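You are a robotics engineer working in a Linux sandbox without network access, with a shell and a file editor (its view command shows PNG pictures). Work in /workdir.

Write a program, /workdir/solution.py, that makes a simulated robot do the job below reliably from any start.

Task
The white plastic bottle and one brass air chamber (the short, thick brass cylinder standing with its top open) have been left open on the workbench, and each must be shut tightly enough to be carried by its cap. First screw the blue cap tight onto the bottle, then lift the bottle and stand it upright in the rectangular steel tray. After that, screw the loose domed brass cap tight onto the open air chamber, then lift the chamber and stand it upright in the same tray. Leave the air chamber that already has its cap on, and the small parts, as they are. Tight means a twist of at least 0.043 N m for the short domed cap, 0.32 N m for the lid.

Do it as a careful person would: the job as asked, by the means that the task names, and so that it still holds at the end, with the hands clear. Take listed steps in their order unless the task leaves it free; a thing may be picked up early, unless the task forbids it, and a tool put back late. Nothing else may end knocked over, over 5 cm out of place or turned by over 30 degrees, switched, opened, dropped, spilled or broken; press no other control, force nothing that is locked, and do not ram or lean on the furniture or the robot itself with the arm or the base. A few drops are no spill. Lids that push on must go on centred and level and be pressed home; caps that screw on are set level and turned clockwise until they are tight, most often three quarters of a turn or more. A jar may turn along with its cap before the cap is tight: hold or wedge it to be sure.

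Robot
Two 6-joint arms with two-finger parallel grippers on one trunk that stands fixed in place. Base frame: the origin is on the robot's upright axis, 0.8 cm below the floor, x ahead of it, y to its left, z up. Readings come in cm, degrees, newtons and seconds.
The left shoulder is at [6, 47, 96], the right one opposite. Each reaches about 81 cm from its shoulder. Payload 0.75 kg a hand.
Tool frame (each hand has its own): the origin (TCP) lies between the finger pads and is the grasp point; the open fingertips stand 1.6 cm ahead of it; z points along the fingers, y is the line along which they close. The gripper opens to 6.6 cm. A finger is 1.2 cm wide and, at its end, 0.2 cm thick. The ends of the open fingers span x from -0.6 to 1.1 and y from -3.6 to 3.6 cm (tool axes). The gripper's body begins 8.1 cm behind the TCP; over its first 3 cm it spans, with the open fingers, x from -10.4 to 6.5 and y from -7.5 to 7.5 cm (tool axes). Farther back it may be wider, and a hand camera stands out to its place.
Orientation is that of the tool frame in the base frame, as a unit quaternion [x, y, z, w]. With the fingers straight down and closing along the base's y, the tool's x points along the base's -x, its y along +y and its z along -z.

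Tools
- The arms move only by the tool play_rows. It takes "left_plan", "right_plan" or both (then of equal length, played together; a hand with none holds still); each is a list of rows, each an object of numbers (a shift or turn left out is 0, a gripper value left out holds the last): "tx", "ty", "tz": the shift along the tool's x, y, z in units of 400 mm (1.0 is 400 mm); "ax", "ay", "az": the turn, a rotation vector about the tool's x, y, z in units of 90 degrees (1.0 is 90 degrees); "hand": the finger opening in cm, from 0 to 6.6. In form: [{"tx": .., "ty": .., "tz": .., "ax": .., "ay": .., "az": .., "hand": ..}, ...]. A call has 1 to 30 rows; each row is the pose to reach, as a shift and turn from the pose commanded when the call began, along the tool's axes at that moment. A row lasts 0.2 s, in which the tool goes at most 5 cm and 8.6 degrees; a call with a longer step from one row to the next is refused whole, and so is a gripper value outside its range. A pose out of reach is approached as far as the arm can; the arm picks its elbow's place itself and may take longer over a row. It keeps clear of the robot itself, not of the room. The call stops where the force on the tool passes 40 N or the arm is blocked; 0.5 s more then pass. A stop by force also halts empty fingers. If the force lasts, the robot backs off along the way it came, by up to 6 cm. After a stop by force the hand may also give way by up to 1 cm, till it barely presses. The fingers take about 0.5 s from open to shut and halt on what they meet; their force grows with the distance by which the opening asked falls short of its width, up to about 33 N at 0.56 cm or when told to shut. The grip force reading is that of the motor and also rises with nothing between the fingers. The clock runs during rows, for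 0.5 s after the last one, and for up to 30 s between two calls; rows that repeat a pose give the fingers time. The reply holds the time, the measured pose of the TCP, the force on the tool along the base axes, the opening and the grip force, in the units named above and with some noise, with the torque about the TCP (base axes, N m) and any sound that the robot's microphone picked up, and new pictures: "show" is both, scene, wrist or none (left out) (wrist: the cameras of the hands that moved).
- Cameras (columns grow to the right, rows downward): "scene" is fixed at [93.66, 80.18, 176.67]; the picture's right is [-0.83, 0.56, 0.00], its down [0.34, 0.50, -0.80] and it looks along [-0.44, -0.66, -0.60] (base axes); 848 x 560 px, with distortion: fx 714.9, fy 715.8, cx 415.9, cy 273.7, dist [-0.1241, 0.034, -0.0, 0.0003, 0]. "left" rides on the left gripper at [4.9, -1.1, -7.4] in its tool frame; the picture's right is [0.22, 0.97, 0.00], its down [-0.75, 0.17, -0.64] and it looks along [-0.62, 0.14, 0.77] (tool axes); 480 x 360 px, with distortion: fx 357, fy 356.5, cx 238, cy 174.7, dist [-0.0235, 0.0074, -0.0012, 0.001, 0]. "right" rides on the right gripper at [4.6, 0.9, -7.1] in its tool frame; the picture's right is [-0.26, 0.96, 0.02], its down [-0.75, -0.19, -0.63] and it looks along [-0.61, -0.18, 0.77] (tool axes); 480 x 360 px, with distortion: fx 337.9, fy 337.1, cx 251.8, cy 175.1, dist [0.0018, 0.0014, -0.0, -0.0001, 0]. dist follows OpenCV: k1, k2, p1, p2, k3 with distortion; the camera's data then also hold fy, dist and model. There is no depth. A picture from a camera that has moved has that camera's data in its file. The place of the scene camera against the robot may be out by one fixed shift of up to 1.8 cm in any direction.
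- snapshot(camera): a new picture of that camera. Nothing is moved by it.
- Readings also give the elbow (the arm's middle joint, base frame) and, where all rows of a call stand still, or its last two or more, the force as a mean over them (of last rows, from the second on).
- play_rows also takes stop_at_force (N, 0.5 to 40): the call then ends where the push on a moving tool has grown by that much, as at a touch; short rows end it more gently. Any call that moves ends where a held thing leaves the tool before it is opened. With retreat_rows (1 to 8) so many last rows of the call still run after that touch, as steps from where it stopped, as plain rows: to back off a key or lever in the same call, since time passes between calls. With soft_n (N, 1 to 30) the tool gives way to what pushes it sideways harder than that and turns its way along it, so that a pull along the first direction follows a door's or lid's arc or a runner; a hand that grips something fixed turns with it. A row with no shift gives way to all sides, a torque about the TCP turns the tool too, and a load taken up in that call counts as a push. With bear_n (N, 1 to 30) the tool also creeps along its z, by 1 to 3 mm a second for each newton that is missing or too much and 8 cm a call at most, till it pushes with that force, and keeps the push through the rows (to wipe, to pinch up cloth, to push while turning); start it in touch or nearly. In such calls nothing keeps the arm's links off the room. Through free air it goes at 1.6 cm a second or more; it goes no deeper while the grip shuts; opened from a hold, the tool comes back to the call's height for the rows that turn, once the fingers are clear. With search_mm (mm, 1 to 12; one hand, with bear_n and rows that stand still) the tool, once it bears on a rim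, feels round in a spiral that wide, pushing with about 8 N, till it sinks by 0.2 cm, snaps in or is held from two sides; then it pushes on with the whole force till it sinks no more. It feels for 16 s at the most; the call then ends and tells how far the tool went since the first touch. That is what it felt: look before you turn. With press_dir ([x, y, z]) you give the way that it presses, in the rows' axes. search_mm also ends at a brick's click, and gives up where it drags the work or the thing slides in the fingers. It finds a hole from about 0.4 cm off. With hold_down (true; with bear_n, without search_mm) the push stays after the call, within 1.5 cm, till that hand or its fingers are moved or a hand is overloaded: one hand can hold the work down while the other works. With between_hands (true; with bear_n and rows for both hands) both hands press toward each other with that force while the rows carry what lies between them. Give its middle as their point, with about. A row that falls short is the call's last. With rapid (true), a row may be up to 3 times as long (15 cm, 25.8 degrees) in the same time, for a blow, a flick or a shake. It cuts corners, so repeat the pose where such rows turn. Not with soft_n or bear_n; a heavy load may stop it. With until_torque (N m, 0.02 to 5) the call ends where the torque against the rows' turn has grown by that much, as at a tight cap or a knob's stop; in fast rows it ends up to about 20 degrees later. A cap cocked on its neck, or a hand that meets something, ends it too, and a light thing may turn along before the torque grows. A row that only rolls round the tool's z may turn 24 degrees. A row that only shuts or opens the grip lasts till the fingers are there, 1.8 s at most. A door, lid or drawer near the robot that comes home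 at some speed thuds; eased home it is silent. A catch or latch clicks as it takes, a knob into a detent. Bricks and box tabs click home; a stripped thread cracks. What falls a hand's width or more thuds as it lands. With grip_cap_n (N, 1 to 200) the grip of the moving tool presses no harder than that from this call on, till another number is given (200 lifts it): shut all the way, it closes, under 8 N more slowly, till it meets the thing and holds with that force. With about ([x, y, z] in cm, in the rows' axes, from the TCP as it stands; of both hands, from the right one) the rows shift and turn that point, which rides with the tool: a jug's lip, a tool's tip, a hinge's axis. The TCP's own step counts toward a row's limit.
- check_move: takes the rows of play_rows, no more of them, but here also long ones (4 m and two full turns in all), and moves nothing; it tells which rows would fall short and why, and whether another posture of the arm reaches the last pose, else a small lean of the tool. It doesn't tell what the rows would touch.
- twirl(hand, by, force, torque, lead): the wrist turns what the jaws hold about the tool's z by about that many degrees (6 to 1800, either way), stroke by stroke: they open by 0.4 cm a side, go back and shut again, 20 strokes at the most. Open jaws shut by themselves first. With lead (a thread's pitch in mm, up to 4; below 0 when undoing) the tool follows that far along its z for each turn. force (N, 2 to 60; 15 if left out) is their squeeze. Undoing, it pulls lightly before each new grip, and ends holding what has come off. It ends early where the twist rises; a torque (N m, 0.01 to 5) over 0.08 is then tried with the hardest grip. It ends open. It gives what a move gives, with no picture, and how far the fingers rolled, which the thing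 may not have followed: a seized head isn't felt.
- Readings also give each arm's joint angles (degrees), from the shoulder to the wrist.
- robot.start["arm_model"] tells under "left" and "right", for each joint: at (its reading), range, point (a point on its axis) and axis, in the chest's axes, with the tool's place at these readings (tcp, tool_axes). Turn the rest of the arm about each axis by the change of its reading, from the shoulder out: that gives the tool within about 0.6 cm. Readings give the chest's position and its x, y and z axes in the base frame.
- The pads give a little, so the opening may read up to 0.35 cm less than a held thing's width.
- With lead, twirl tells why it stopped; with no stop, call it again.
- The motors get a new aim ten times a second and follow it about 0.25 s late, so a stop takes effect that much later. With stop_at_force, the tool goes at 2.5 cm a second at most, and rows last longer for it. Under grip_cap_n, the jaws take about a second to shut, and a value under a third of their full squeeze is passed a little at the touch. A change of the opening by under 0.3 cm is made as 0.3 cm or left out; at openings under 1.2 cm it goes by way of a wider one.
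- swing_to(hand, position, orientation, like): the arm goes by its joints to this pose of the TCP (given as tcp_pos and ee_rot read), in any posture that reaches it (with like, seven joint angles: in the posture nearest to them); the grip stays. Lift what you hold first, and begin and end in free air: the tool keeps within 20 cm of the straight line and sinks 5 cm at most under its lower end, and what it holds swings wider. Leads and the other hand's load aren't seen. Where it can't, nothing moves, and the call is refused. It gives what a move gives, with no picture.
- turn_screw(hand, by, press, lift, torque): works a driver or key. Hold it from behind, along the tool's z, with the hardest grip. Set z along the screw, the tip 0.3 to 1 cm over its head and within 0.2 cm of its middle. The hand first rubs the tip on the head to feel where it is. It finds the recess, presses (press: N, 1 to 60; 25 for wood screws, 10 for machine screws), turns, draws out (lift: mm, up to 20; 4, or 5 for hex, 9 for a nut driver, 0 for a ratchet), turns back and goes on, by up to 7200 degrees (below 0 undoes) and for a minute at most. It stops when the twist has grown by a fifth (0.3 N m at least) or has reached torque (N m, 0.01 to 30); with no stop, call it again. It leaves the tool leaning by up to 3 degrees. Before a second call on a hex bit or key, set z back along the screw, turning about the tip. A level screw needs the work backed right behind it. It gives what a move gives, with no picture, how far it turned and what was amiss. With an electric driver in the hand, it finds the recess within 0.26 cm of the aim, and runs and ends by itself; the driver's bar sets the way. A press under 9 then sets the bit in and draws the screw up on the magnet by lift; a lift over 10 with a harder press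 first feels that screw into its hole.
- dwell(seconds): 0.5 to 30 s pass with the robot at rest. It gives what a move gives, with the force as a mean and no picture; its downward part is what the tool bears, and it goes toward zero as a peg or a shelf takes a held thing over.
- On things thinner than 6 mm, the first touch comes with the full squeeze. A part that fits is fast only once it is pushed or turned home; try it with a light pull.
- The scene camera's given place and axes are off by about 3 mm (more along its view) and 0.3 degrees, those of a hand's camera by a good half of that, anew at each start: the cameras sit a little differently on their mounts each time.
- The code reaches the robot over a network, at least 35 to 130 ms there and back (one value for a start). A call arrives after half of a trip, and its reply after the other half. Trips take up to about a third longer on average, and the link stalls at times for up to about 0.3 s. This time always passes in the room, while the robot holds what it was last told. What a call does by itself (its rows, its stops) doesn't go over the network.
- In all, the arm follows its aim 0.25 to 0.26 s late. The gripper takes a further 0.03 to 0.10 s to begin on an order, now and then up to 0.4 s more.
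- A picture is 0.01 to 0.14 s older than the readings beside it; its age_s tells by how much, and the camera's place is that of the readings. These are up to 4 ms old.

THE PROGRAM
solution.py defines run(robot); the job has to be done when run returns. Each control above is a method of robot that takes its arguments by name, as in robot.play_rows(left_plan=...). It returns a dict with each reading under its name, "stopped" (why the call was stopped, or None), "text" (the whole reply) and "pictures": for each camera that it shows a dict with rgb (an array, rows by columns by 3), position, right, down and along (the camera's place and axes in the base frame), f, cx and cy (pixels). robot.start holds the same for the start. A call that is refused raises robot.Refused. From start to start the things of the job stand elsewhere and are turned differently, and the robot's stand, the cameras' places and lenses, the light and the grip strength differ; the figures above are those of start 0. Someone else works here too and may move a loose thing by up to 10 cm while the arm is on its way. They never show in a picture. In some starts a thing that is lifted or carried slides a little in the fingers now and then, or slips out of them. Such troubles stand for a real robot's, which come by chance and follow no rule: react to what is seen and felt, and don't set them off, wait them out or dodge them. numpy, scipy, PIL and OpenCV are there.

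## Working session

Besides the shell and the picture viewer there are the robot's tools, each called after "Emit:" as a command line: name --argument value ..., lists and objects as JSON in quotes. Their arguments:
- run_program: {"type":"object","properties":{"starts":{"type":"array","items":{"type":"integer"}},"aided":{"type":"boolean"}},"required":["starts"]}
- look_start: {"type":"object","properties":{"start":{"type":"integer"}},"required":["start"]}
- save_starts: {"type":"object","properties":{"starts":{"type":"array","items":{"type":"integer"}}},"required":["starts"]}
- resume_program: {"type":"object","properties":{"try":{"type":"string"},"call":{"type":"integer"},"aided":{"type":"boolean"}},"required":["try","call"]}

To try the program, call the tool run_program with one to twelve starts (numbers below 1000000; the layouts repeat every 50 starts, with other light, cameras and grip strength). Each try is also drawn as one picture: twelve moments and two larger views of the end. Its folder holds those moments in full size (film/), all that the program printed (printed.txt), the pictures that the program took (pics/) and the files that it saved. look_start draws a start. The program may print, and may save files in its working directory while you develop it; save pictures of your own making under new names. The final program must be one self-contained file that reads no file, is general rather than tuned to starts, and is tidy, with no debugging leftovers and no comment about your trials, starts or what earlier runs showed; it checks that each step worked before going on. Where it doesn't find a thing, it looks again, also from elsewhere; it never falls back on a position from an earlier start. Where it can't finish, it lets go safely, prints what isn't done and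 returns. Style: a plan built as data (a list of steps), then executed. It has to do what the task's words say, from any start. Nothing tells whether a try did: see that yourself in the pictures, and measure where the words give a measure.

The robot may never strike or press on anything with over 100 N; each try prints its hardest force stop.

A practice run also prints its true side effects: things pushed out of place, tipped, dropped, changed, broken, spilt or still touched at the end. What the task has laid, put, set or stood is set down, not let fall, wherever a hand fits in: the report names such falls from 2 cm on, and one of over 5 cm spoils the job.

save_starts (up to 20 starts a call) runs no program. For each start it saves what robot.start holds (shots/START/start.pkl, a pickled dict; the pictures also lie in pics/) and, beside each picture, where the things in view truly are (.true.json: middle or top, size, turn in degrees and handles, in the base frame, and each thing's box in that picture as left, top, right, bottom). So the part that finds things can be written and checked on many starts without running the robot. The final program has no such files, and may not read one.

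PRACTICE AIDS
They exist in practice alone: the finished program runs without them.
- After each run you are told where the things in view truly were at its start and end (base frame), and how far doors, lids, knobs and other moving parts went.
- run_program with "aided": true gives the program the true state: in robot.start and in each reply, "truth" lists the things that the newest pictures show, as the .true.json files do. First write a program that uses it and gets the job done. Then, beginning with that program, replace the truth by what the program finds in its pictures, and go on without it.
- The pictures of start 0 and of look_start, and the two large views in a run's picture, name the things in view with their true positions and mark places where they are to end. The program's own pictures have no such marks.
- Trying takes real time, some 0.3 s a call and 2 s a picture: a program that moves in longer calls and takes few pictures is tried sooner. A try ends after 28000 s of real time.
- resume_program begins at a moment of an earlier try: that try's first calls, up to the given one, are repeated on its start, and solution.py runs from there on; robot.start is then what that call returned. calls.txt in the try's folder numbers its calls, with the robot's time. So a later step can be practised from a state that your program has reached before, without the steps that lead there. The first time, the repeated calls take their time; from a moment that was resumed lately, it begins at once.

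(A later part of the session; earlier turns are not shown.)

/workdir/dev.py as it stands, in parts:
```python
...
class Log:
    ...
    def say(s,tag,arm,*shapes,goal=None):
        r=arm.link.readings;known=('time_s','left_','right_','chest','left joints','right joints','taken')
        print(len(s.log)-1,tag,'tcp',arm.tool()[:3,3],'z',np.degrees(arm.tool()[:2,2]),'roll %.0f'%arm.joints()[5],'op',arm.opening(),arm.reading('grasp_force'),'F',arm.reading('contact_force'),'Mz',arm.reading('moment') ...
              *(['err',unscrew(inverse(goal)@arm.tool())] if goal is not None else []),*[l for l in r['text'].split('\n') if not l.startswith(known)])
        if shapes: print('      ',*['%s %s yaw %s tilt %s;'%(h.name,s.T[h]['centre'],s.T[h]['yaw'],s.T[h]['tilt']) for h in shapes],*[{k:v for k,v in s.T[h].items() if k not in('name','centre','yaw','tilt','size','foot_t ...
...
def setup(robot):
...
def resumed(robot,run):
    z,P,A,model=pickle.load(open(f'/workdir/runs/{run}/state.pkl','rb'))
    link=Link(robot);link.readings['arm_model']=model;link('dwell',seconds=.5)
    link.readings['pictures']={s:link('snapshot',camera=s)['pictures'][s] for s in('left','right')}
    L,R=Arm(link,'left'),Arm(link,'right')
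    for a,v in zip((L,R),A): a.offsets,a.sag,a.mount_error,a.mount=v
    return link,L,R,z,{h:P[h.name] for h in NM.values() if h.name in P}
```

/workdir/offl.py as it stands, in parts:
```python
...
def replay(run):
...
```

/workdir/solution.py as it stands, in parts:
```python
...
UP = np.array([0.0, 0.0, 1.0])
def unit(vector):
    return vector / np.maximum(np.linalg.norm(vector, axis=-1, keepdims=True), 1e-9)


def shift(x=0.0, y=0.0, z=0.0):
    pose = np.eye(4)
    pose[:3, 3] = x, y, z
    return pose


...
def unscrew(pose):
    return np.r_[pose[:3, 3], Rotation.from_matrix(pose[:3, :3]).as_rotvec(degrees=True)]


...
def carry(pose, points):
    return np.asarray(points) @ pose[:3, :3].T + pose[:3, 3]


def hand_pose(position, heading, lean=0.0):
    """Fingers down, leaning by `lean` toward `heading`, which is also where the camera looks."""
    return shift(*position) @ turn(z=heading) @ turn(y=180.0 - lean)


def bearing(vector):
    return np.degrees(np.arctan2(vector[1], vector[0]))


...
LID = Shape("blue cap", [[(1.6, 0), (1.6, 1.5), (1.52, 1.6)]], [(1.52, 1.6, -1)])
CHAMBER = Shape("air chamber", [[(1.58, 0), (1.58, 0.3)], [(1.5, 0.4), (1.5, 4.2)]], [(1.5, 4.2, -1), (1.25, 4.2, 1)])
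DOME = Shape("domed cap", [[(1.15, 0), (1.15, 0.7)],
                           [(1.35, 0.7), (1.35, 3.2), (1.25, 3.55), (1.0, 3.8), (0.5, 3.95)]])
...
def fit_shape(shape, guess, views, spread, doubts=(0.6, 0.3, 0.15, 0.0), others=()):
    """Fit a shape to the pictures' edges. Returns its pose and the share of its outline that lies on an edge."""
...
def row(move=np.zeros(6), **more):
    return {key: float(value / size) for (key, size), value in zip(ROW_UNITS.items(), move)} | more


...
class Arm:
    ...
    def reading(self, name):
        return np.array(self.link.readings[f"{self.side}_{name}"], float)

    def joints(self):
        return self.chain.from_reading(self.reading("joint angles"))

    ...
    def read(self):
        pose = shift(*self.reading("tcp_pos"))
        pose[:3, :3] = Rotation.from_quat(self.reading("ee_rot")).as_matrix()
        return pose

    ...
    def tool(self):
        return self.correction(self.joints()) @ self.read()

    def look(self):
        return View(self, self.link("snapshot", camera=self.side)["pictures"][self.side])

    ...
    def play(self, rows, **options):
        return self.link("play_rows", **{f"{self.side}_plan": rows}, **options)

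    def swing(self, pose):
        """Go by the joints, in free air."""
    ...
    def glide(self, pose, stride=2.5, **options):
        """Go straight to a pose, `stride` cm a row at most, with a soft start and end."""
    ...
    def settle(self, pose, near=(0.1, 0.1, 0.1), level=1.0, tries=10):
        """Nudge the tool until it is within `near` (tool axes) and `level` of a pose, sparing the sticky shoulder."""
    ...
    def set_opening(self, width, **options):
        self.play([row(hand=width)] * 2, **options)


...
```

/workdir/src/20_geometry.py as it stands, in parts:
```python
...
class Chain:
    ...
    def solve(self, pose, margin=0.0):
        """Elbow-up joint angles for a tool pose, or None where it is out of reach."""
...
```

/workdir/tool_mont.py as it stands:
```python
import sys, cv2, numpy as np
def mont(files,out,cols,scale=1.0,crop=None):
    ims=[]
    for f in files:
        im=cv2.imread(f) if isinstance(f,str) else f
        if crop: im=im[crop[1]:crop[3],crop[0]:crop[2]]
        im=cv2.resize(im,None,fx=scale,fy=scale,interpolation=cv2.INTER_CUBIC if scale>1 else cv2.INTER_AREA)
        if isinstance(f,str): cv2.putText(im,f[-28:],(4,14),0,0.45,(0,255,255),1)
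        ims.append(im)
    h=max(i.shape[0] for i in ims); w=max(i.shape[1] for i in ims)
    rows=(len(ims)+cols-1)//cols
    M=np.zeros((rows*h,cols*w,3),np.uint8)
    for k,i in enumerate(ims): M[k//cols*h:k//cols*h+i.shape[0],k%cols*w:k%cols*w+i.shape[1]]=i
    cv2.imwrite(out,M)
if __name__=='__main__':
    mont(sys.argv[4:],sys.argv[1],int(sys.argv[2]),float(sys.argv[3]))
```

View /workdir/v/cov.png

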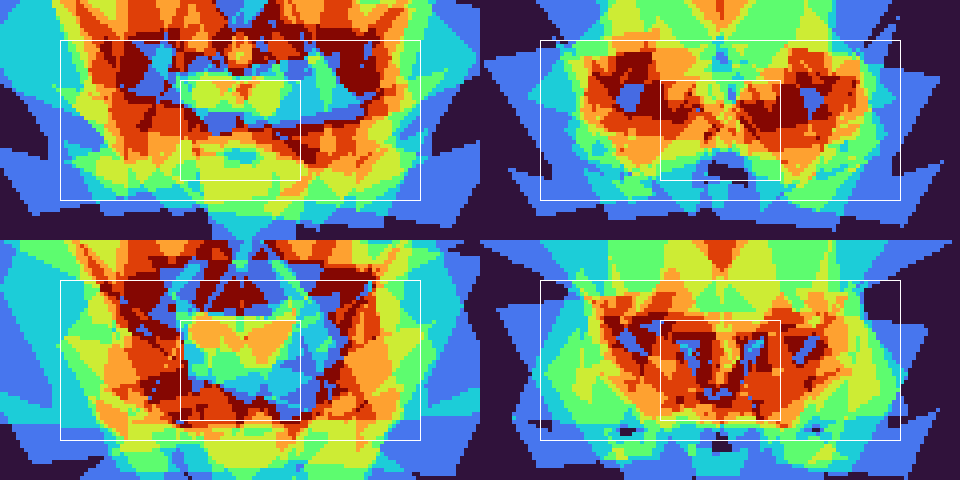

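```bash
cd /workdir && ls runs/010_start3/pics/*.png | tr '\n' ' '; python3 tool_mont.py v/a.png 4 0.8 $(ls runs/010_start3/pics/*left.png | sed -n '2,4p;7,10p;13p;15p;17p;19,20p')
```

```text
runs/010_start3/pics/065_left.png runs/010_start3/pics/066_right.png runs/010_start3/pics/070_left.png runs/010_start3/pics/079_left.png runs/010_start3/pics/081_left.png runs/010_start3/pics/084_left.png runs/010_start3/pics/088_left.png runs/010_start3/pics/090_left.png runs/010_start3/pics/093_left.png runs/010_start3/pics/096_left.png runs/010_start3/pics/097_left.png runs/010_start3/pics/098_left.png runs/010_start3/pics/100_left.png runs/010_start3/pics/101_left.png runs/010_start3/pics/102_left.png runs/010_start3/pics/104_left.png runs/010_start3/pics/105_left.png runs/010_start3/pics/106_left.png runs/010_start3/pics/107_left.png runs/010_start3/pics/109_left.png runs/010_start3/pics/110_left.png 
```

View /workdir/v/a.png

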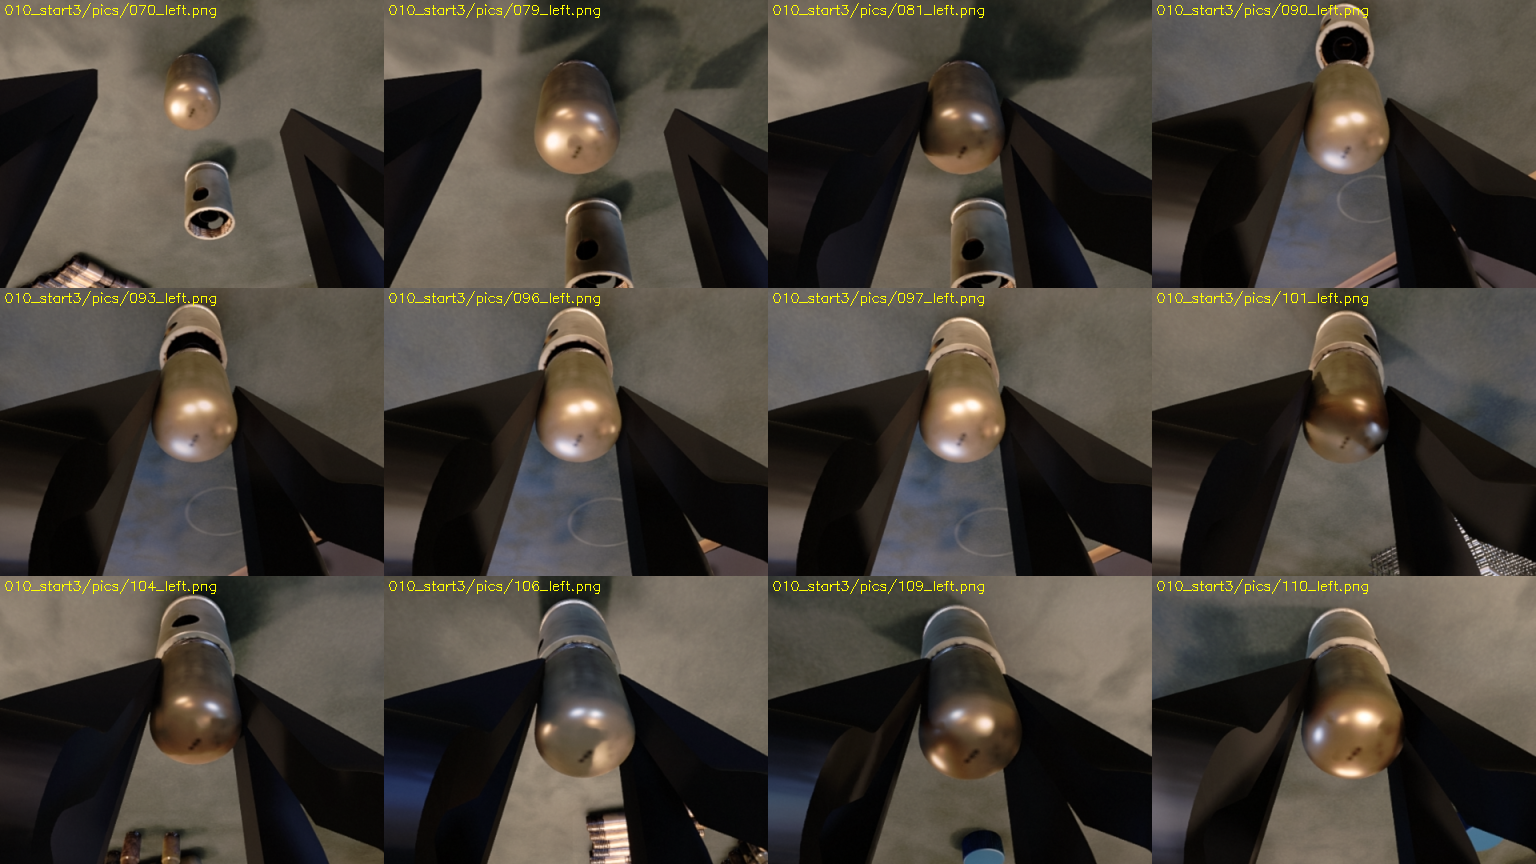

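```bash
cd /workdir && tail -14 runs/010_start3/calls.txt | tr '\n' ';' && cat > e7.py <<'EOF'
def main(robot):
    link,L,R,z,P=resumed(robot,'007_start3');say=robot.say
    def mm(c): print(len(robot.log)-1,c,'roll %.1f'%L.joints()[5],L.tool()[:3,3],'Mz',L.reading('moment')[2],R.reading('moment')[2],*[(robot.T[h]['centre'],robot.T[h]['yaw'],robot.T[h]['tilt']) for h in(DOME,CHAMBER)],[l for l in link.readings['text'].split('\n') if 'ound' in l or 'stop' in l] or '')
    def side(p,back=0,up=0,lean=85):
        d=unit((p-R.chain.shoulder)*[1,1,0]);return hand_pose(p+UP*up-back*d,bearing(d),lean)
    W=np.array([40,22,z]);C=P[CHAMBER][:3,3]
    for i in range(7):
        L.play([row([0,0,0,0,0,10*k]) for k in range(1,4)],bear_n=5,show='wrist');mm(i)
    g=L.tool();L.glide(shift(z=1.5)@g,.5);L.look();mm('lift')
    link('snapshot',camera='scene')
    R.swing(side(W,20,35,40));R.swing(side(W,6,32,60));R.look()
EOF
cat src/*.py dev.py e7.py > solution.py
```

```text
78 89.6 s play_rows;79 90.5 s play_rows;80 90.6 s snapshot;81 92.3 s play_rows;82 93.9 s play_rows;83 95.6 s play_rows;84 97.3 s play_rows;85 99.0 s play_rows;86 100.6 s play_rows;87 102.2 s play_rows;88 103.9 s play_rows;89 105.7 s play_rows;90 107.3 s play_rows;91 109.0 s play_rows;
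```

Emit:
resume_program --try "010_start3" --call 84 --aided true

```text
start 3: the program crashed; ended at 109 s after 13 calls; force stops 0; side effects: dome is still touched; picture: runs/011_start3/film.png
truly, at the start (base frame, cm): bottle of cleaning concentrate middle [36.8, -3.6, 96.1], turned 26.0 degrees; parts tray top [40.5, -18.9, 88.1], turned 108.0 degrees; air chamber middle [47.8, 27.3, 89.8], turned -85.0 degrees; lid middle [38.5, 13.2, 88.5], turned -85.0 degrees; steel parts tray middle [40.5, -18.9, 88.8], turned 108.0 degrees; short domed cap middle [40.3, 28.4, 89.6], turned -85.0 degrees; threaded pipe nipple middle [55.3, 14.4, 88.3], turned -72.0 degrees; threaded pipe nipple middle [55.9, 13.2, 88.3], turned -72.0 degrees; threaded pipe nipple middle [56.6, 12.1, 88.3], turned -72.0 degrees; threaded pipe nipple middle [57.0, 10.8, 88.3], turned -76.0 degrees; threaded pipe nipple middle [57.2, 9.5, 88.3], turned -76.0 degrees; threaded pipe nipple middle [57.9, 8.3, 88.3], turned -75.0 degrees; threaded pipe nipple middle [58.2, 7.0, 88.3], turned -75.0 degrees; threaded pipe nipple middle [58.5, 5.8, 88.3], turned -75.0 degrees; threaded pipe nipple middle [59.3, 16.4, 88.3], turned -68.0 degrees; threaded pipe nipple middle [59.3, 4.7, 88.3], turned -75.0 degrees
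truly, at the end (base frame, cm): bottle of cleaning concentrate middle [36.8, -3.6, 96.1], turned 26.0 degrees; parts tray top [40.5, -18.9, 88.1], turned 108.0 degrees; air chamber middle [47.7, 27.2, 90.4], turned -89.0 degrees; short domed cap middle [47.8, 27.1, 94.4], turned 125.0 degrees; threaded pipe nipple middle [55.3, 14.4, 88.3], turned -72.0 degrees; threaded pipe nipple middle [59.3, 16.4, 88.3], turned -68.0 degrees; threaded pipe nipple middle [55.9, 13.2, 88.3], turned -72.0 degrees; lid middle [38.5, 13.2, 88.5], turned -85.0 degrees; threaded pipe nipple middle [60.2, 15.1, 88.3], turned -76.0 degrees; threaded pipe nipple middle [56.6, 12.1, 88.3], turned -72.0 degrees; threaded pipe nipple middle [60.7, 13.9, 88.3], turned -76.0 degrees; threaded pipe nipple middle [57.0, 10.8, 88.3], turned -76.0 degrees; burner nozzle middle [66.2, 21.0, 89.3], turned -81.0 degrees; burner nozzle middle [65.2, 17.7, 89.3], turned -93.0 degrees; threaded pipe nipple middle [61.0, 12.7, 88.3], turned -76.0 degrees; threaded pipe nipple middle [57.2, 9.5, 88.3], turned -76.0 degrees
truly, parts that move: parts scale tare button slides from 0 (shut) to 2 (open) mm: -0 at the start, -0 to -0 on the way, -0 at the end; cleaner timer turns from 0 (shut) to 270 (open) degrees: 0 at the start, 0 to 0 on the way, 0 at the end
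4 0 roll -29.6 [47.72 27.32 94.9 ] Mz -0.01 0.07 ([48.2, 27.1, 93.8], -53.0, 0) ([48.2, 27.2, 89.8], -90.0, 0) 
5 1 roll 0.2 [47.7  27.31 94.91] Mz -0.05 0.07 ([48.2, 27.1, 93.8], -83.0, 1) ([48.2, 27.1, 89.8], -90.0, 1) 
6 2 roll 30.4 [47.68 27.29 94.9 ] Mz -0.03 0.08 ([48.1, 27.0, 93.8], -113.0, 1) ([48.2, 27.1, 89.8], -91.0, 1) 
7 3 roll 60.1 [47.69 27.24 94.88] Mz -0.05 0.08 ([48.1, 27.0, 93.8], -143.0, 2) ([48.2, 27.1, 89.8], -91.0, 2) 
8 4 roll 90.6 [47.68 27.25 94.88] Mz -0.01 0.09 ([48.1, 27.0, 93.8], -174.0, 2) ([48.2, 27.1, 89.8], -92.0, 2) 
9 5 roll 120.2 [47.61 27.29 94.87] Mz 0.01 0.06 ([48.0, 27.1, 93.8], 156.0, 2) ([48.1, 27.1, 89.8], -91.0, 2) 
10 6 roll 150.5 [47.8  27.34 94.77] Mz 0.0 0.08 ([48.2, 27.1, 93.8], 126.0, 0) ([48.2, 27.1, 89.8], -91.0, 0) 
12 lift roll 150.8 [47.43 27.34 95.44] Mz -0.04 0.05 ([47.8, 27.1, 94.4], 125.0, 1) ([47.7, 27.2, 90.4], -89.0, 1) 
Traceback (most recent call last):
  File "solution.py", line 612, in run
    try: main(robot)
         ~~~~^^^^^^^
  File "solution.py", line 631, in main
    R.swing(side(W,20,35,40));R.swing(side(W,6,32,60));R.look()
    ~~~~~~~^^^^^^^^^^^^^^^^^^
  File "solution.py", line 519, in swing
    q = self.aim(pose)
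  File "solution.py", line 506, in aim
    raise Failed(f"the {self.side} hand cannot reach {pose[:3, 3].round(1)}")
<run_path>.Failed: the right hand cannot reach [ 31.2   4.1 122.5]
```

```bash
cd /workdir && cat > e7.py <<'EOF'
def main(robot):
    link,L,R,z,P=resumed(robot,'007_start3');say=robot.say
    def mm(c): print(len(robot.log)-1,c,'roll %.1f'%L.joints()[5],L.tool()[:3,3],'Mz',L.reading('moment')[2],R.reading('moment')[2],*[(robot.T[h]['centre'][2],robot.T[h]['yaw'],robot.T[h]['tilt']) for h in(DOME,CHAMBER)],[l for l in link.readings['text'].split('\n') if 'ound' in l or 'stop' in l] or '')
    def side(p,back=0,up=0,lean=88):
        d=unit((p-R.chain.shoulder)*[1,1,0]);return hand_pose(p+UP*up-back*d,bearing(d),lean)
    W=np.array([40,22,z])
    L.set_opening(4.2);L.play([row([0,0,0,0,0,-20*k]) for k in range(1,16)]);L.set_opening(0);L.look();mm('regrip')
    for i in range(8):
        L.play([row([0,0,0,0,0,10*k]) for k in range(1,4)],bear_n=5,show='wrist');mm(i)
    L.set_opening(4.2);L.play([row([0,0,0,0,0,-18*k]) for k in range(1,6)]);L.set_opening(0);L.look();mm('regrip')
    g=L.tool();h=g[2,3]-z;L.glide(shift(z=2)@g,.5);L.look();mm('lift')
    g=hand_pose(W+UP*(h+6),bearing(W-L.chain.shoulder));L.glide(g,1);L.settle(g)
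    W=W+UP*8.1
    R.swing(side(W,30,20,40));R.swing(side(W,20,20,70));R.swing(side(W,8,20));R.glide(side(W,5,4));R.look();mm('look')
    link('snapshot',camera='scene')
EOF
cat src/*.py dev.py e7.py > solution.py
```

```text
(no output)
```

Emit:
resume_program --try "011_start3" --call 94 --aided true

```text
start 3: the program ran to its end; ended at 144 s after 29 calls; force stops 0; side effects: dome is still touched; picture: runs/012_start3/film.png
truly, at the start (base frame, cm): bottle of cleaning concentrate middle [36.8, -3.6, 96.1], turned 26.0 degrees; parts tray top [40.5, -18.9, 88.1], turned 108.0 degrees; air chamber middle [47.8, 27.3, 89.8], turned -85.0 degrees; lid middle [38.5, 13.2, 88.5], turned -85.0 degrees; steel parts tray middle [40.5, -18.9, 88.8], turned 108.0 degrees; short domed cap middle [40.3, 28.4, 89.6], turned -85.0 degrees; threaded pipe nipple middle [55.3, 14.4, 88.3], turned -72.0 degrees; threaded pipe nipple middle [55.9, 13.2, 88.3], turned -72.0 degrees; threaded pipe nipple middle [56.6, 12.1, 88.3], turned -72.0 degrees; threaded pipe nipple middle [57.0, 10.8, 88.3], turned -76.0 degrees; threaded pipe nipple middle [57.2, 9.5, 88.3], turned -76.0 degrees; threaded pipe nipple middle [57.9, 8.3, 88.3], turned -75.0 degrees; threaded pipe nipple middle [58.2, 7.0, 88.3], turned -75.0 degrees; threaded pipe nipple middle [58.5, 5.8, 88.3], turned -75.0 degrees; threaded pipe nipple middle [59.3, 16.4, 88.3], turned -68.0 degrees; threaded pipe nipple middle [59.3, 4.7, 88.3], turned -75.0 degrees
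truly, at the end (base frame, cm): bottle of cleaning concentrate middle [36.8, -3.6, 96.1], turned 26.0 degrees; parts tray top [40.5, -18.9, 88.1], turned 108.0 degrees; air chamber middle [40.6, 21.7, 95.8], turned -108.0 degrees; short domed cap middle [40.6, 21.6, 99.7], turned -124.0 degrees; lid middle [38.5, 13.2, 88.5], turned -85.0 degrees; threaded pipe nipple middle [55.3, 14.4, 88.3], turned -72.0 degrees; threaded pipe nipple middle [55.9, 13.2, 88.3], turned -72.0 degrees; threaded pipe nipple middle [56.6, 12.1, 88.3], turned -72.0 degrees; threaded pipe nipple middle [59.3, 16.4, 88.3], turned -68.0 degrees; threaded pipe nipple middle [57.0, 10.8, 88.3], turned -76.0 degrees; threaded pipe nipple middle [57.2, 9.5, 88.3], turned -76.0 degrees; threaded pipe nipple middle [60.2, 15.1, 88.3], turned -76.0 degrees; threaded pipe nipple middle [57.9, 8.3, 88.3], turned -75.0 degrees; threaded pipe nipple middle [60.7, 13.9, 88.3], turned -76.0 degrees; threaded pipe nipple middle [58.2, 7.0, 88.3], turned -75.0 degrees; threaded pipe nipple middle [61.0, 12.7, 88.3], turned -76.0 degrees
7 regrip roll -149.1 [47.5  27.21 94.02] Mz -0.05 0.11 (93.8, 125.0, 2) (89.8, -91.0, 2) 
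8 0 roll -119.5 [47.69 27.16 93.97] Mz -0.03 0.09 (93.8, 96.0, 1) (89.8, -98.0, 1) 
9 1 roll -89.7 [47.74 27.16 93.94] Mz 0.01 0.07 (93.8, 66.0, 1) (89.8, -98.0, 1) 
10 2 roll -59.6 [47.75 27.12 93.94] Mz -0.04 0.05 (93.8, 36.0, 1) (89.8, -98.0, 1) 
11 3 roll -29.5 [47.74 27.07 93.89] Mz -0.06 0.09 (93.8, 6.0, 1) (89.8, -98.0, 1) 
12 4 roll 0.4 [47.73 27.05 93.87] Mz -0.02 0.04 (93.8, -24.0, 1) (89.8, -98.0, 1) 
13 5 roll 30.4 [47.72 27.03 93.84] Mz 0.02 0.04 (93.7, -54.0, 1) (89.8, -98.0, 1) 
14 6 roll 60.1 [47.71 27.02 93.87] Mz 0.01 0.04 (93.7, -84.0, 1) (89.8, -98.0, 1) 
15 7 roll 90.3 [47.69 27.03 93.86] Mz 0.02 0.08 (93.7, -114.0, 1) (89.8, -99.0, 1) 
19 regrip roll 0.8 [47.47 27.12 93.29] Mz -0.1 0.04 (93.7, -114.0, 1) (89.8, -98.0, 1) 
21 lift roll 0.7 [47.32 27.23 94.29] Mz 0.02 0.08 (94.7, -114.0, 1) (90.7, -98.0, 1) 
28 look roll 0.5 [40.03 22.07 99.42] Mz 0.0 -0.02 (99.7, -124.0, 1) (95.8, -108.0, 1)
```

```bash
cd /workdir && tail -4 runs/012_start3/calls.txt | tr '\n' ';'; python3 - <<'EOF'
import cv2,glob,numpy as np
r=cv2.imread(sorted(glob.glob('runs/012_start3/pics/*right.png'))[-1]);s=cv2.imread(sorted(glob.glob('runs/012_start3/pics/*scene.png'))[-1])
cv2.imwrite('v/a.png',np.hstack([cv2.resize(r,None,fx=2,fy=2,interpolation=2),cv2.resize(s[20:320,330:600],None,fx=2.4,fy=2.4,interpolation=2)]))
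EOF
```

```text
120 140.9 s swing_to;121 143.3 s play_rows;122 143.5 s snapshot;123 143.6 s snapshot;
```

View /workdir/v/a.png

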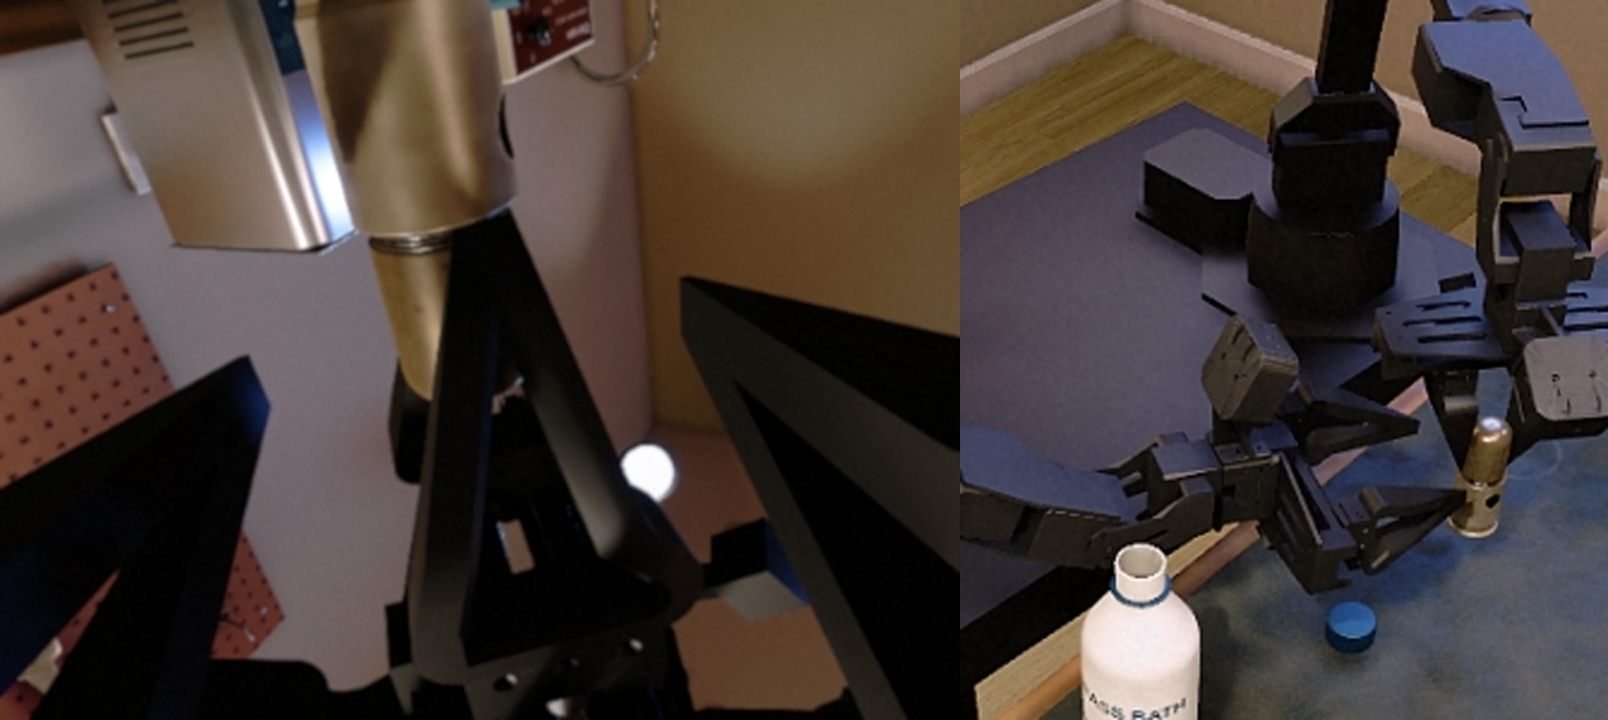

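```bash
cd /workdir && cat > e7.py <<'EOF'
def main(robot):
    link,L,R,z,P=resumed(robot,'007_start3');say=robot.say
    def mm(c): print(len(robot.log)-1,c,'roll %.1f'%L.joints()[5],L.tool()[:3,3],'Mz',L.reading('moment')[2],R.reading('moment')[2],*[(robot.T[h]['centre'][2],robot.T[h]['yaw'],robot.T[h]['tilt']) for h in(DOME,CHAMBER)],[l for l in link.readings['text'].split('\n') if 'ound' in l or 'stop' in l] or '')
    def side(p,back=0,up=0,lean=88):
        d=unit((p-R.chain.shoulder)*[1,1,0]);return hand_pose(p+UP*up-back*d,bearing(d),lean)
    c=shift(*L.tool()[:2,3],z+6);v=L.look()
    c,s=fit_shape(CHAMBER,c,[v,R.look()],[.3,.3,.3,1,1,0],others=[(DOME,shift(z=4)@c)]);print(unscrew(c),s)
    W=carry(c,UP*2.3)
    R.glide(side(W,4));R.settle(side(W,4));R.glide(side(W,.5),.7);R.settle(side(W,.5));R.set_opening(0);R.look();say('R grip',R,CHAMBER)
    L.set_opening(4);L.glide(shift(z=1.5)@L.tool());v=L.look()
    d,s=fit_shape(DOME,shift(z=4)@c,[v],[.3,.3,.2,1,1,0]);print(unscrew(d),s)
    g=hand_pose(carry(d,UP*3.1),bearing(W-L.chain.shoulder)+150);L.glide(g);L.settle(g);mm('ready')
    for i in range(7):
        L.set_opening(0)
        r=L.play([row([0,0,0,0,0,10*k]) for k in range(1,31)],until_torque=.1,show='wrist');mm(i)
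        if r['stopped']: break
        L.set_opening(4);L.play([row([0,0,0,0,0,-20*k]) for k in range(1,16)])
    for i in range(14):
        L.play([row([0,0,0,0,0,5])],show='wrist' if i%2 else 'none');mm(i)
EOF
cat src/*.py dev.py e7.py > solution.py
```

```text
(no output)
```

Emit:
resume_program --try "012_start3" --call 121 --aided true

```text
start 3: the program ran to its end; ended at 236 s after 54 calls; force stops 0; side effects: chamber is still touched; picture: runs/013_start3/film.png
truly, at the start (base frame, cm): bottle of cleaning concentrate middle [36.8, -3.6, 96.1], turned 26.0 degrees; parts tray top [40.5, -18.9, 88.1], turned 108.0 degrees; air chamber middle [47.8, 27.3, 89.8], turned -85.0 degrees; lid middle [38.5, 13.2, 88.5], turned -85.0 degrees; steel parts tray middle [40.5, -18.9, 88.8], turned 108.0 degrees; short domed cap middle [40.3, 28.4, 89.6], turned -85.0 degrees; threaded pipe nipple middle [55.3, 14.4, 88.3], turned -72.0 degrees; threaded pipe nipple middle [55.9, 13.2, 88.3], turned -72.0 degrees; threaded pipe nipple middle [56.6, 12.1, 88.3], turned -72.0 degrees; threaded pipe nipple middle [57.0, 10.8, 88.3], turned -76.0 degrees; threaded pipe nipple middle [57.2, 9.5, 88.3], turned -76.0 degrees; threaded pipe nipple middle [57.9, 8.3, 88.3], turned -75.0 degrees; threaded pipe nipple middle [58.2, 7.0, 88.3], turned -75.0 degrees; threaded pipe nipple middle [58.5, 5.8, 88.3], turned -75.0 degrees; threaded pipe nipple middle [59.3, 16.4, 88.3], turned -68.0 degrees; threaded pipe nipple middle [59.3, 4.7, 88.3], turned -75.0 degrees
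truly, at the end (base frame, cm): bottle of cleaning concentrate middle [36.8, -3.6, 96.1], turned 26.0 degrees; parts tray top [40.5, -18.9, 88.1], turned 108.0 degrees; air chamber middle [42.0, 20.7, 95.4], turned -111.0 degrees; short domed cap middle [42.0, 20.5, 99.0], turned 57.0 degrees; lid middle [38.5, 13.2, 88.5], turned -85.0 degrees; threaded pipe nipple middle [55.3, 14.4, 88.3], turned -72.0 degrees; threaded pipe nipple middle [55.9, 13.2, 88.3], turned -72.0 degrees; threaded pipe nipple middle [56.6, 12.1, 88.3], turned -72.0 degrees; threaded pipe nipple middle [59.3, 16.4, 88.3], turned -68.0 degrees; threaded pipe nipple middle [57.0, 10.8, 88.3], turned -76.0 degrees; threaded pipe nipple middle [57.2, 9.5, 88.3], turned -76.0 degrees; threaded pipe nipple middle [60.2, 15.1, 88.3], turned -76.0 degrees; threaded pipe nipple middle [60.7, 13.9, 88.3], turned -76.0 degrees; threaded pipe nipple middle [57.9, 8.3, 88.3], turned -75.0 degrees; threaded pipe nipple middle [61.0, 12.7, 88.3], turned -76.0 degrees; threaded pipe nipple middle [58.2, 7.0, 88.3], turned -75.0 degrees
[40.2  21.93 93.88 -0.11  2.76  0.  ] 0.6009852216748769
13 R grip tcp [40.05 21.58 96.26] z [25.4  51.32] roll -2 op 2.69 32.3 F [-10.2 -21.6   3.7] Mz 0.03
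       air chamber [40.5, 21.6, 95.8] yaw -111.0 tilt 1; 
[39.92 21.83 97.52  1.52  3.08 -0.04] 0.7785714285714286
22 ready roll -149.5 [ 40.13  21.68 100.66] Mz -0.03 0.03 (99.5, -124.0, 1) (95.6, -110.0, 1) 
24 0 roll 150.0 [ 40.2   21.78 100.51] Mz 0.0 0.03 (99.4, -63.0, 0) (95.6, -110.0, 0) 
28 1 roll 149.8 [ 40.18  21.81 100.36] Mz 0.05 0.02 (99.2, -2.0, 0) (95.5, -110.0, 0) 
32 2 roll 150.0 [ 40.14  21.82 100.33] Mz 0.0 -0.05 (99.2, 58.0, 0) (95.5, -110.0, 0) 
36 3 roll 150.0 [ 40.16  21.85 100.27] Mz 0.0 0.02 (99.1, 119.0, 0) (95.5, -110.0, 0) 
40 4 roll -71.1 [ 40.12  21.78 100.26] Mz -0.16 0.06 (99.1, 45.0, 0) (95.5, -110.0, 0) ['stopped in row 9 (left hand): the torque grew by the amount asked; the commanded pose is now the measured one']
41 0 roll -68.1 [ 40.13  21.78 100.26] Mz 0.29 -0.24 (99.1, 42.0, 0) (95.5, -110.0, 0) 
42 1 roll -63.2 [ 40.14  21.79 100.26] Mz 0.28 -0.24 (99.1, 42.0, 0) (95.5, -110.0, 0) 
43 2 roll -58.0 [ 40.15  21.81 100.25] Mz 0.24 -0.2 (99.1, 42.0, 0) (95.5, -110.0, 0) 
44 3 roll -53.4 [ 40.13  21.77 100.26] Mz 0.4 -0.34 (99.1, 42.0, 0) (95.5, -111.0, 0) 
45 4 roll -48.7 [ 40.07  21.73 100.25] Mz 0.46 -0.35 (99.1, 41.0, 0) (95.5, -112.0, 0) 
46 5 roll -42.9 [ 40.03  21.68 100.25] Mz 0.25 -0.15 (99.1, 41.0, 0) (95.5, -112.0, 0) 
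47 6 roll -37.7 [ 40.02  21.66 100.25] Mz 0.2 -0.14 (99.1, 40.0, 0) (95.5, -112.0, 0) 
48 7 roll -33.0 [ 40.01  21.64 100.25] Mz 0.29 -0.24 (99.1, 40.0, 1) (95.5, -112.0, 0) 
49 8 roll -27.1 [ 39.99  21.64 100.25] Mz 0.1 -0.02 (99.1, 40.0, 1) (95.5, -112.0, 1) 
50 9 roll -22.4 [ 40.01  21.66 100.25] Mz 0.18 -0.13 (99.1, 40.0, 1) (95.5, -112.0, 1) 
51 10 roll -17.6 [ 40.01  21.7  100.25] Mz 0.24 -0.1 (99.1, 40.0, 1) (95.5, -112.0, 1) 
52 11 roll -12.4 [ 40.06  21.76 100.26] Mz -0.01 0.04 (99.1, 40.0, 1) (95.5, -113.0, 1) 
53 12 roll -7.0 [ 39.92  21.78 100.25] Mz 0.02 0.25 (99.1, 58.0, 2) (95.5, -112.0, 2) 
54 13 roll -5.8 [ 39.92  21.79 100.25] Mz 0.01 0.03 (99.0, 57.0, 3) (95.4, -111.0, 3) ['stopped in row 1 (left hand): the held thing left the tool; the commanded pose is now the measured one']
```

```bash
cd /workdir && export OMP_NUM_THREADS=1 OPENBLAS_NUM_THREADS=1
python3 - <<'EOF'
from offl import *
L,arms,V=replay('007_start3');c=arms['right'].chain
print(c.upper,c.fore,c.hand,c.crook,c.low,c.high,c.shoulder)
for h in(2,7,12,23):
  print('h',h)
  for lean in(0,15,25,35,45,60,85):
    o=[]
    for r in range(28,82,4):
        q=c.solve(hand_pose(c.shoulder*[1,1,0]+[r,0,88+h],0,lean),1.5);o.append('   .' if q is None else '%4d'%q[4])
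    print('%3d'%lean,*o)
print('   ',*['%4d'%r for r in range(28,82,4)])
for r in(28,32,36,40,44):
  for yaw in(0,-20,-40,-60):
    print(r,yaw,c.solve(hand_pose(c.shoulder*[1,1,0]+[r,0,88+10.7],yaw,85),1.5))
EOF
```

```text
30.587007045476025 29.996749823939258 19.971887742524494 -11.208859660801195 [-175. -104.    2. -175. -105. -175.] [175.  70. 178. 175. 126. 175.] [  6.   -47.    96.01]
h 2
  0   56   57   60   63   66   71   77   86    .    .    .    .    .    .
 15   39   39   41   43   45   49   53   59   67    .    .    .    .    .
 25   27   26   27   29   31   34   38   42   48   56    .    .    .    .
 35   14   12   12   14   16   18   22   26   31   37   46    .    .    .
 45   -1   -3   -3   -2    0    2    6   10   14   20   27   37    .    .
 60    .  -32  -31  -29  -26  -22  -19  -14  -10   -4    1    8   19    .
 85    .  -94  -85  -78  -72  -66  -61  -55  -49  -44  -37  -30  -21    .
h 7
  0   67   67   69   71   75   79   85    .    .    .    .    .    .    .
 15   51   50   51   52   54   57   62   67   75    .    .    .    .    .
 25   40   38   38   39   40   43   46   50   56   65    .    .    .    .
 35   28   25   24   24   25   27   30   34   39   45   55    .    .    .
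 45   15   11    9    9   10   12   14   18   22   27   34    .    .    .
 60   -9  -13  -15  -15  -14  -12   -9   -6   -2    2    7   15    .    .
 85    .  -72  -69  -65  -61  -56  -52  -48  -43  -37  -31  -25  -16    .
h 12
  0   77   77   78   80   83   88   95    .    .    .    .    .    .    .
 15   62   61   60   61   63   66   70   76    .    .    .    .    .    .
 25   51   49   48   48   49   52   55   59   65    .    .    .    .    .
 35   40   37   35   35   35   37   39   43   47   54    .    .    .    .
 45   28   24   21   20   20   21   23   26   30   35   43    .    .    .
 60    7    1   -1   -3   -3   -2    0    2    5    9   15   22    .    .
 85    .  -49  -50  -50  -48  -46  -43  -39  -35  -30  -25  -19  -10    .
h 23
  0   98   98   99  102  106    .    .    .    .    .    .    .    .    .
 15   83   82   82   82   84   88   94    .    .    .    .    .    .    .
 25   73   71   69   69   70   72   76   82    .    .    .    .    .    .
 35   62   59   57   56   56   57   60   63   70    .    .    .    .    .
 45   50   46   44   42   42   42   44   46   50   57    .    .    .    .
 60   32   27   23   20   19   19   20   21   24   28   34    .    .    .
 85   -4  -12  -17  -20  -22  -22  -21  -19  -17  -13   -8   -2    6    .
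      28   32   36   40   44   48   52   56   60   64   68   72   76   80
28 0 None
28 -20 [ 36.18 -17.8  167.71  62.22 -69.3  -26.44]
28 -40 [ 45.07  -5.39 155.47  88.22 -83.21 -30.03]
28 -60 [ 43.67   4.66 141.76 -75.84  93.3  147.43]
32 0 [  0.   -16.48 166.67   0.   -55.19   0.  ]
32 -20 [ 27.09 -10.73 161.41  53.05 -65.92 -23.13]
32 -40 [ 37.35  -0.79 149.57  81.72 -79.18 -30.99]
32 -60 [ 38.     8.73 135.45 -80.59  90.6  144.58]
36 0 [  0.    -8.65 159.22   0.   -55.57   0.  ]
36 -20 [ 21.47  -4.55 154.44  47.61 -63.27 -21.83]
36 -40 [ 31.64   3.88 142.93  77.19 -75.83 -32.4 ]
36 -60 [ 33.48  13.01 128.46 -84.17  88.25 141.53]
40 0 [  0.    -2.23 151.49   0.   -54.26   0.  ]
40 -20 [ 17.71   1.06 147.01  44.38 -60.61 -21.8 ]
40 -40 [ 27.32   8.57 135.7   74.15 -72.84 -34.32]
40 -60 [ 29.83  17.49 120.81 -86.8   86.15 138.19]
44 0 [  0.     3.49 143.5    0.   -51.99   0.  ]
44 -20 [ 15.05   6.35 139.18  42.56 -57.77 -22.6 ]
44 -40 [ 23.97  13.32 127.93  72.26 -70.03 -36.76]
44 -60 [ 26.84  22.2  112.5  -88.66  84.24 134.5 ]
```

```bash
cd /workdir && python3 - <<'EOF'
import re
s=open('dev.py').read()
s=re.sub(r"SURVEY=.*","SURVEY=[(16,32,28,-5,0),(15,13,28,-15,0),(26,36,28,-70,0),(28,12,26,55,0),(44,33,25,-115,0),(28,22,32,-45,20),(26,8,26,5,15),(42,22,25,-25,10)]",s)
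open('dev.py','w').write(s)
EOF
cat > e8.py <<'EOF'
def main(robot):
    link,L,R,z,P=setup(robot);print(z,robot.T[LID]['foot_top_z'])
EOF
cat src/*.py dev.py e8.py > solution.py
```

```text
(no output)
```

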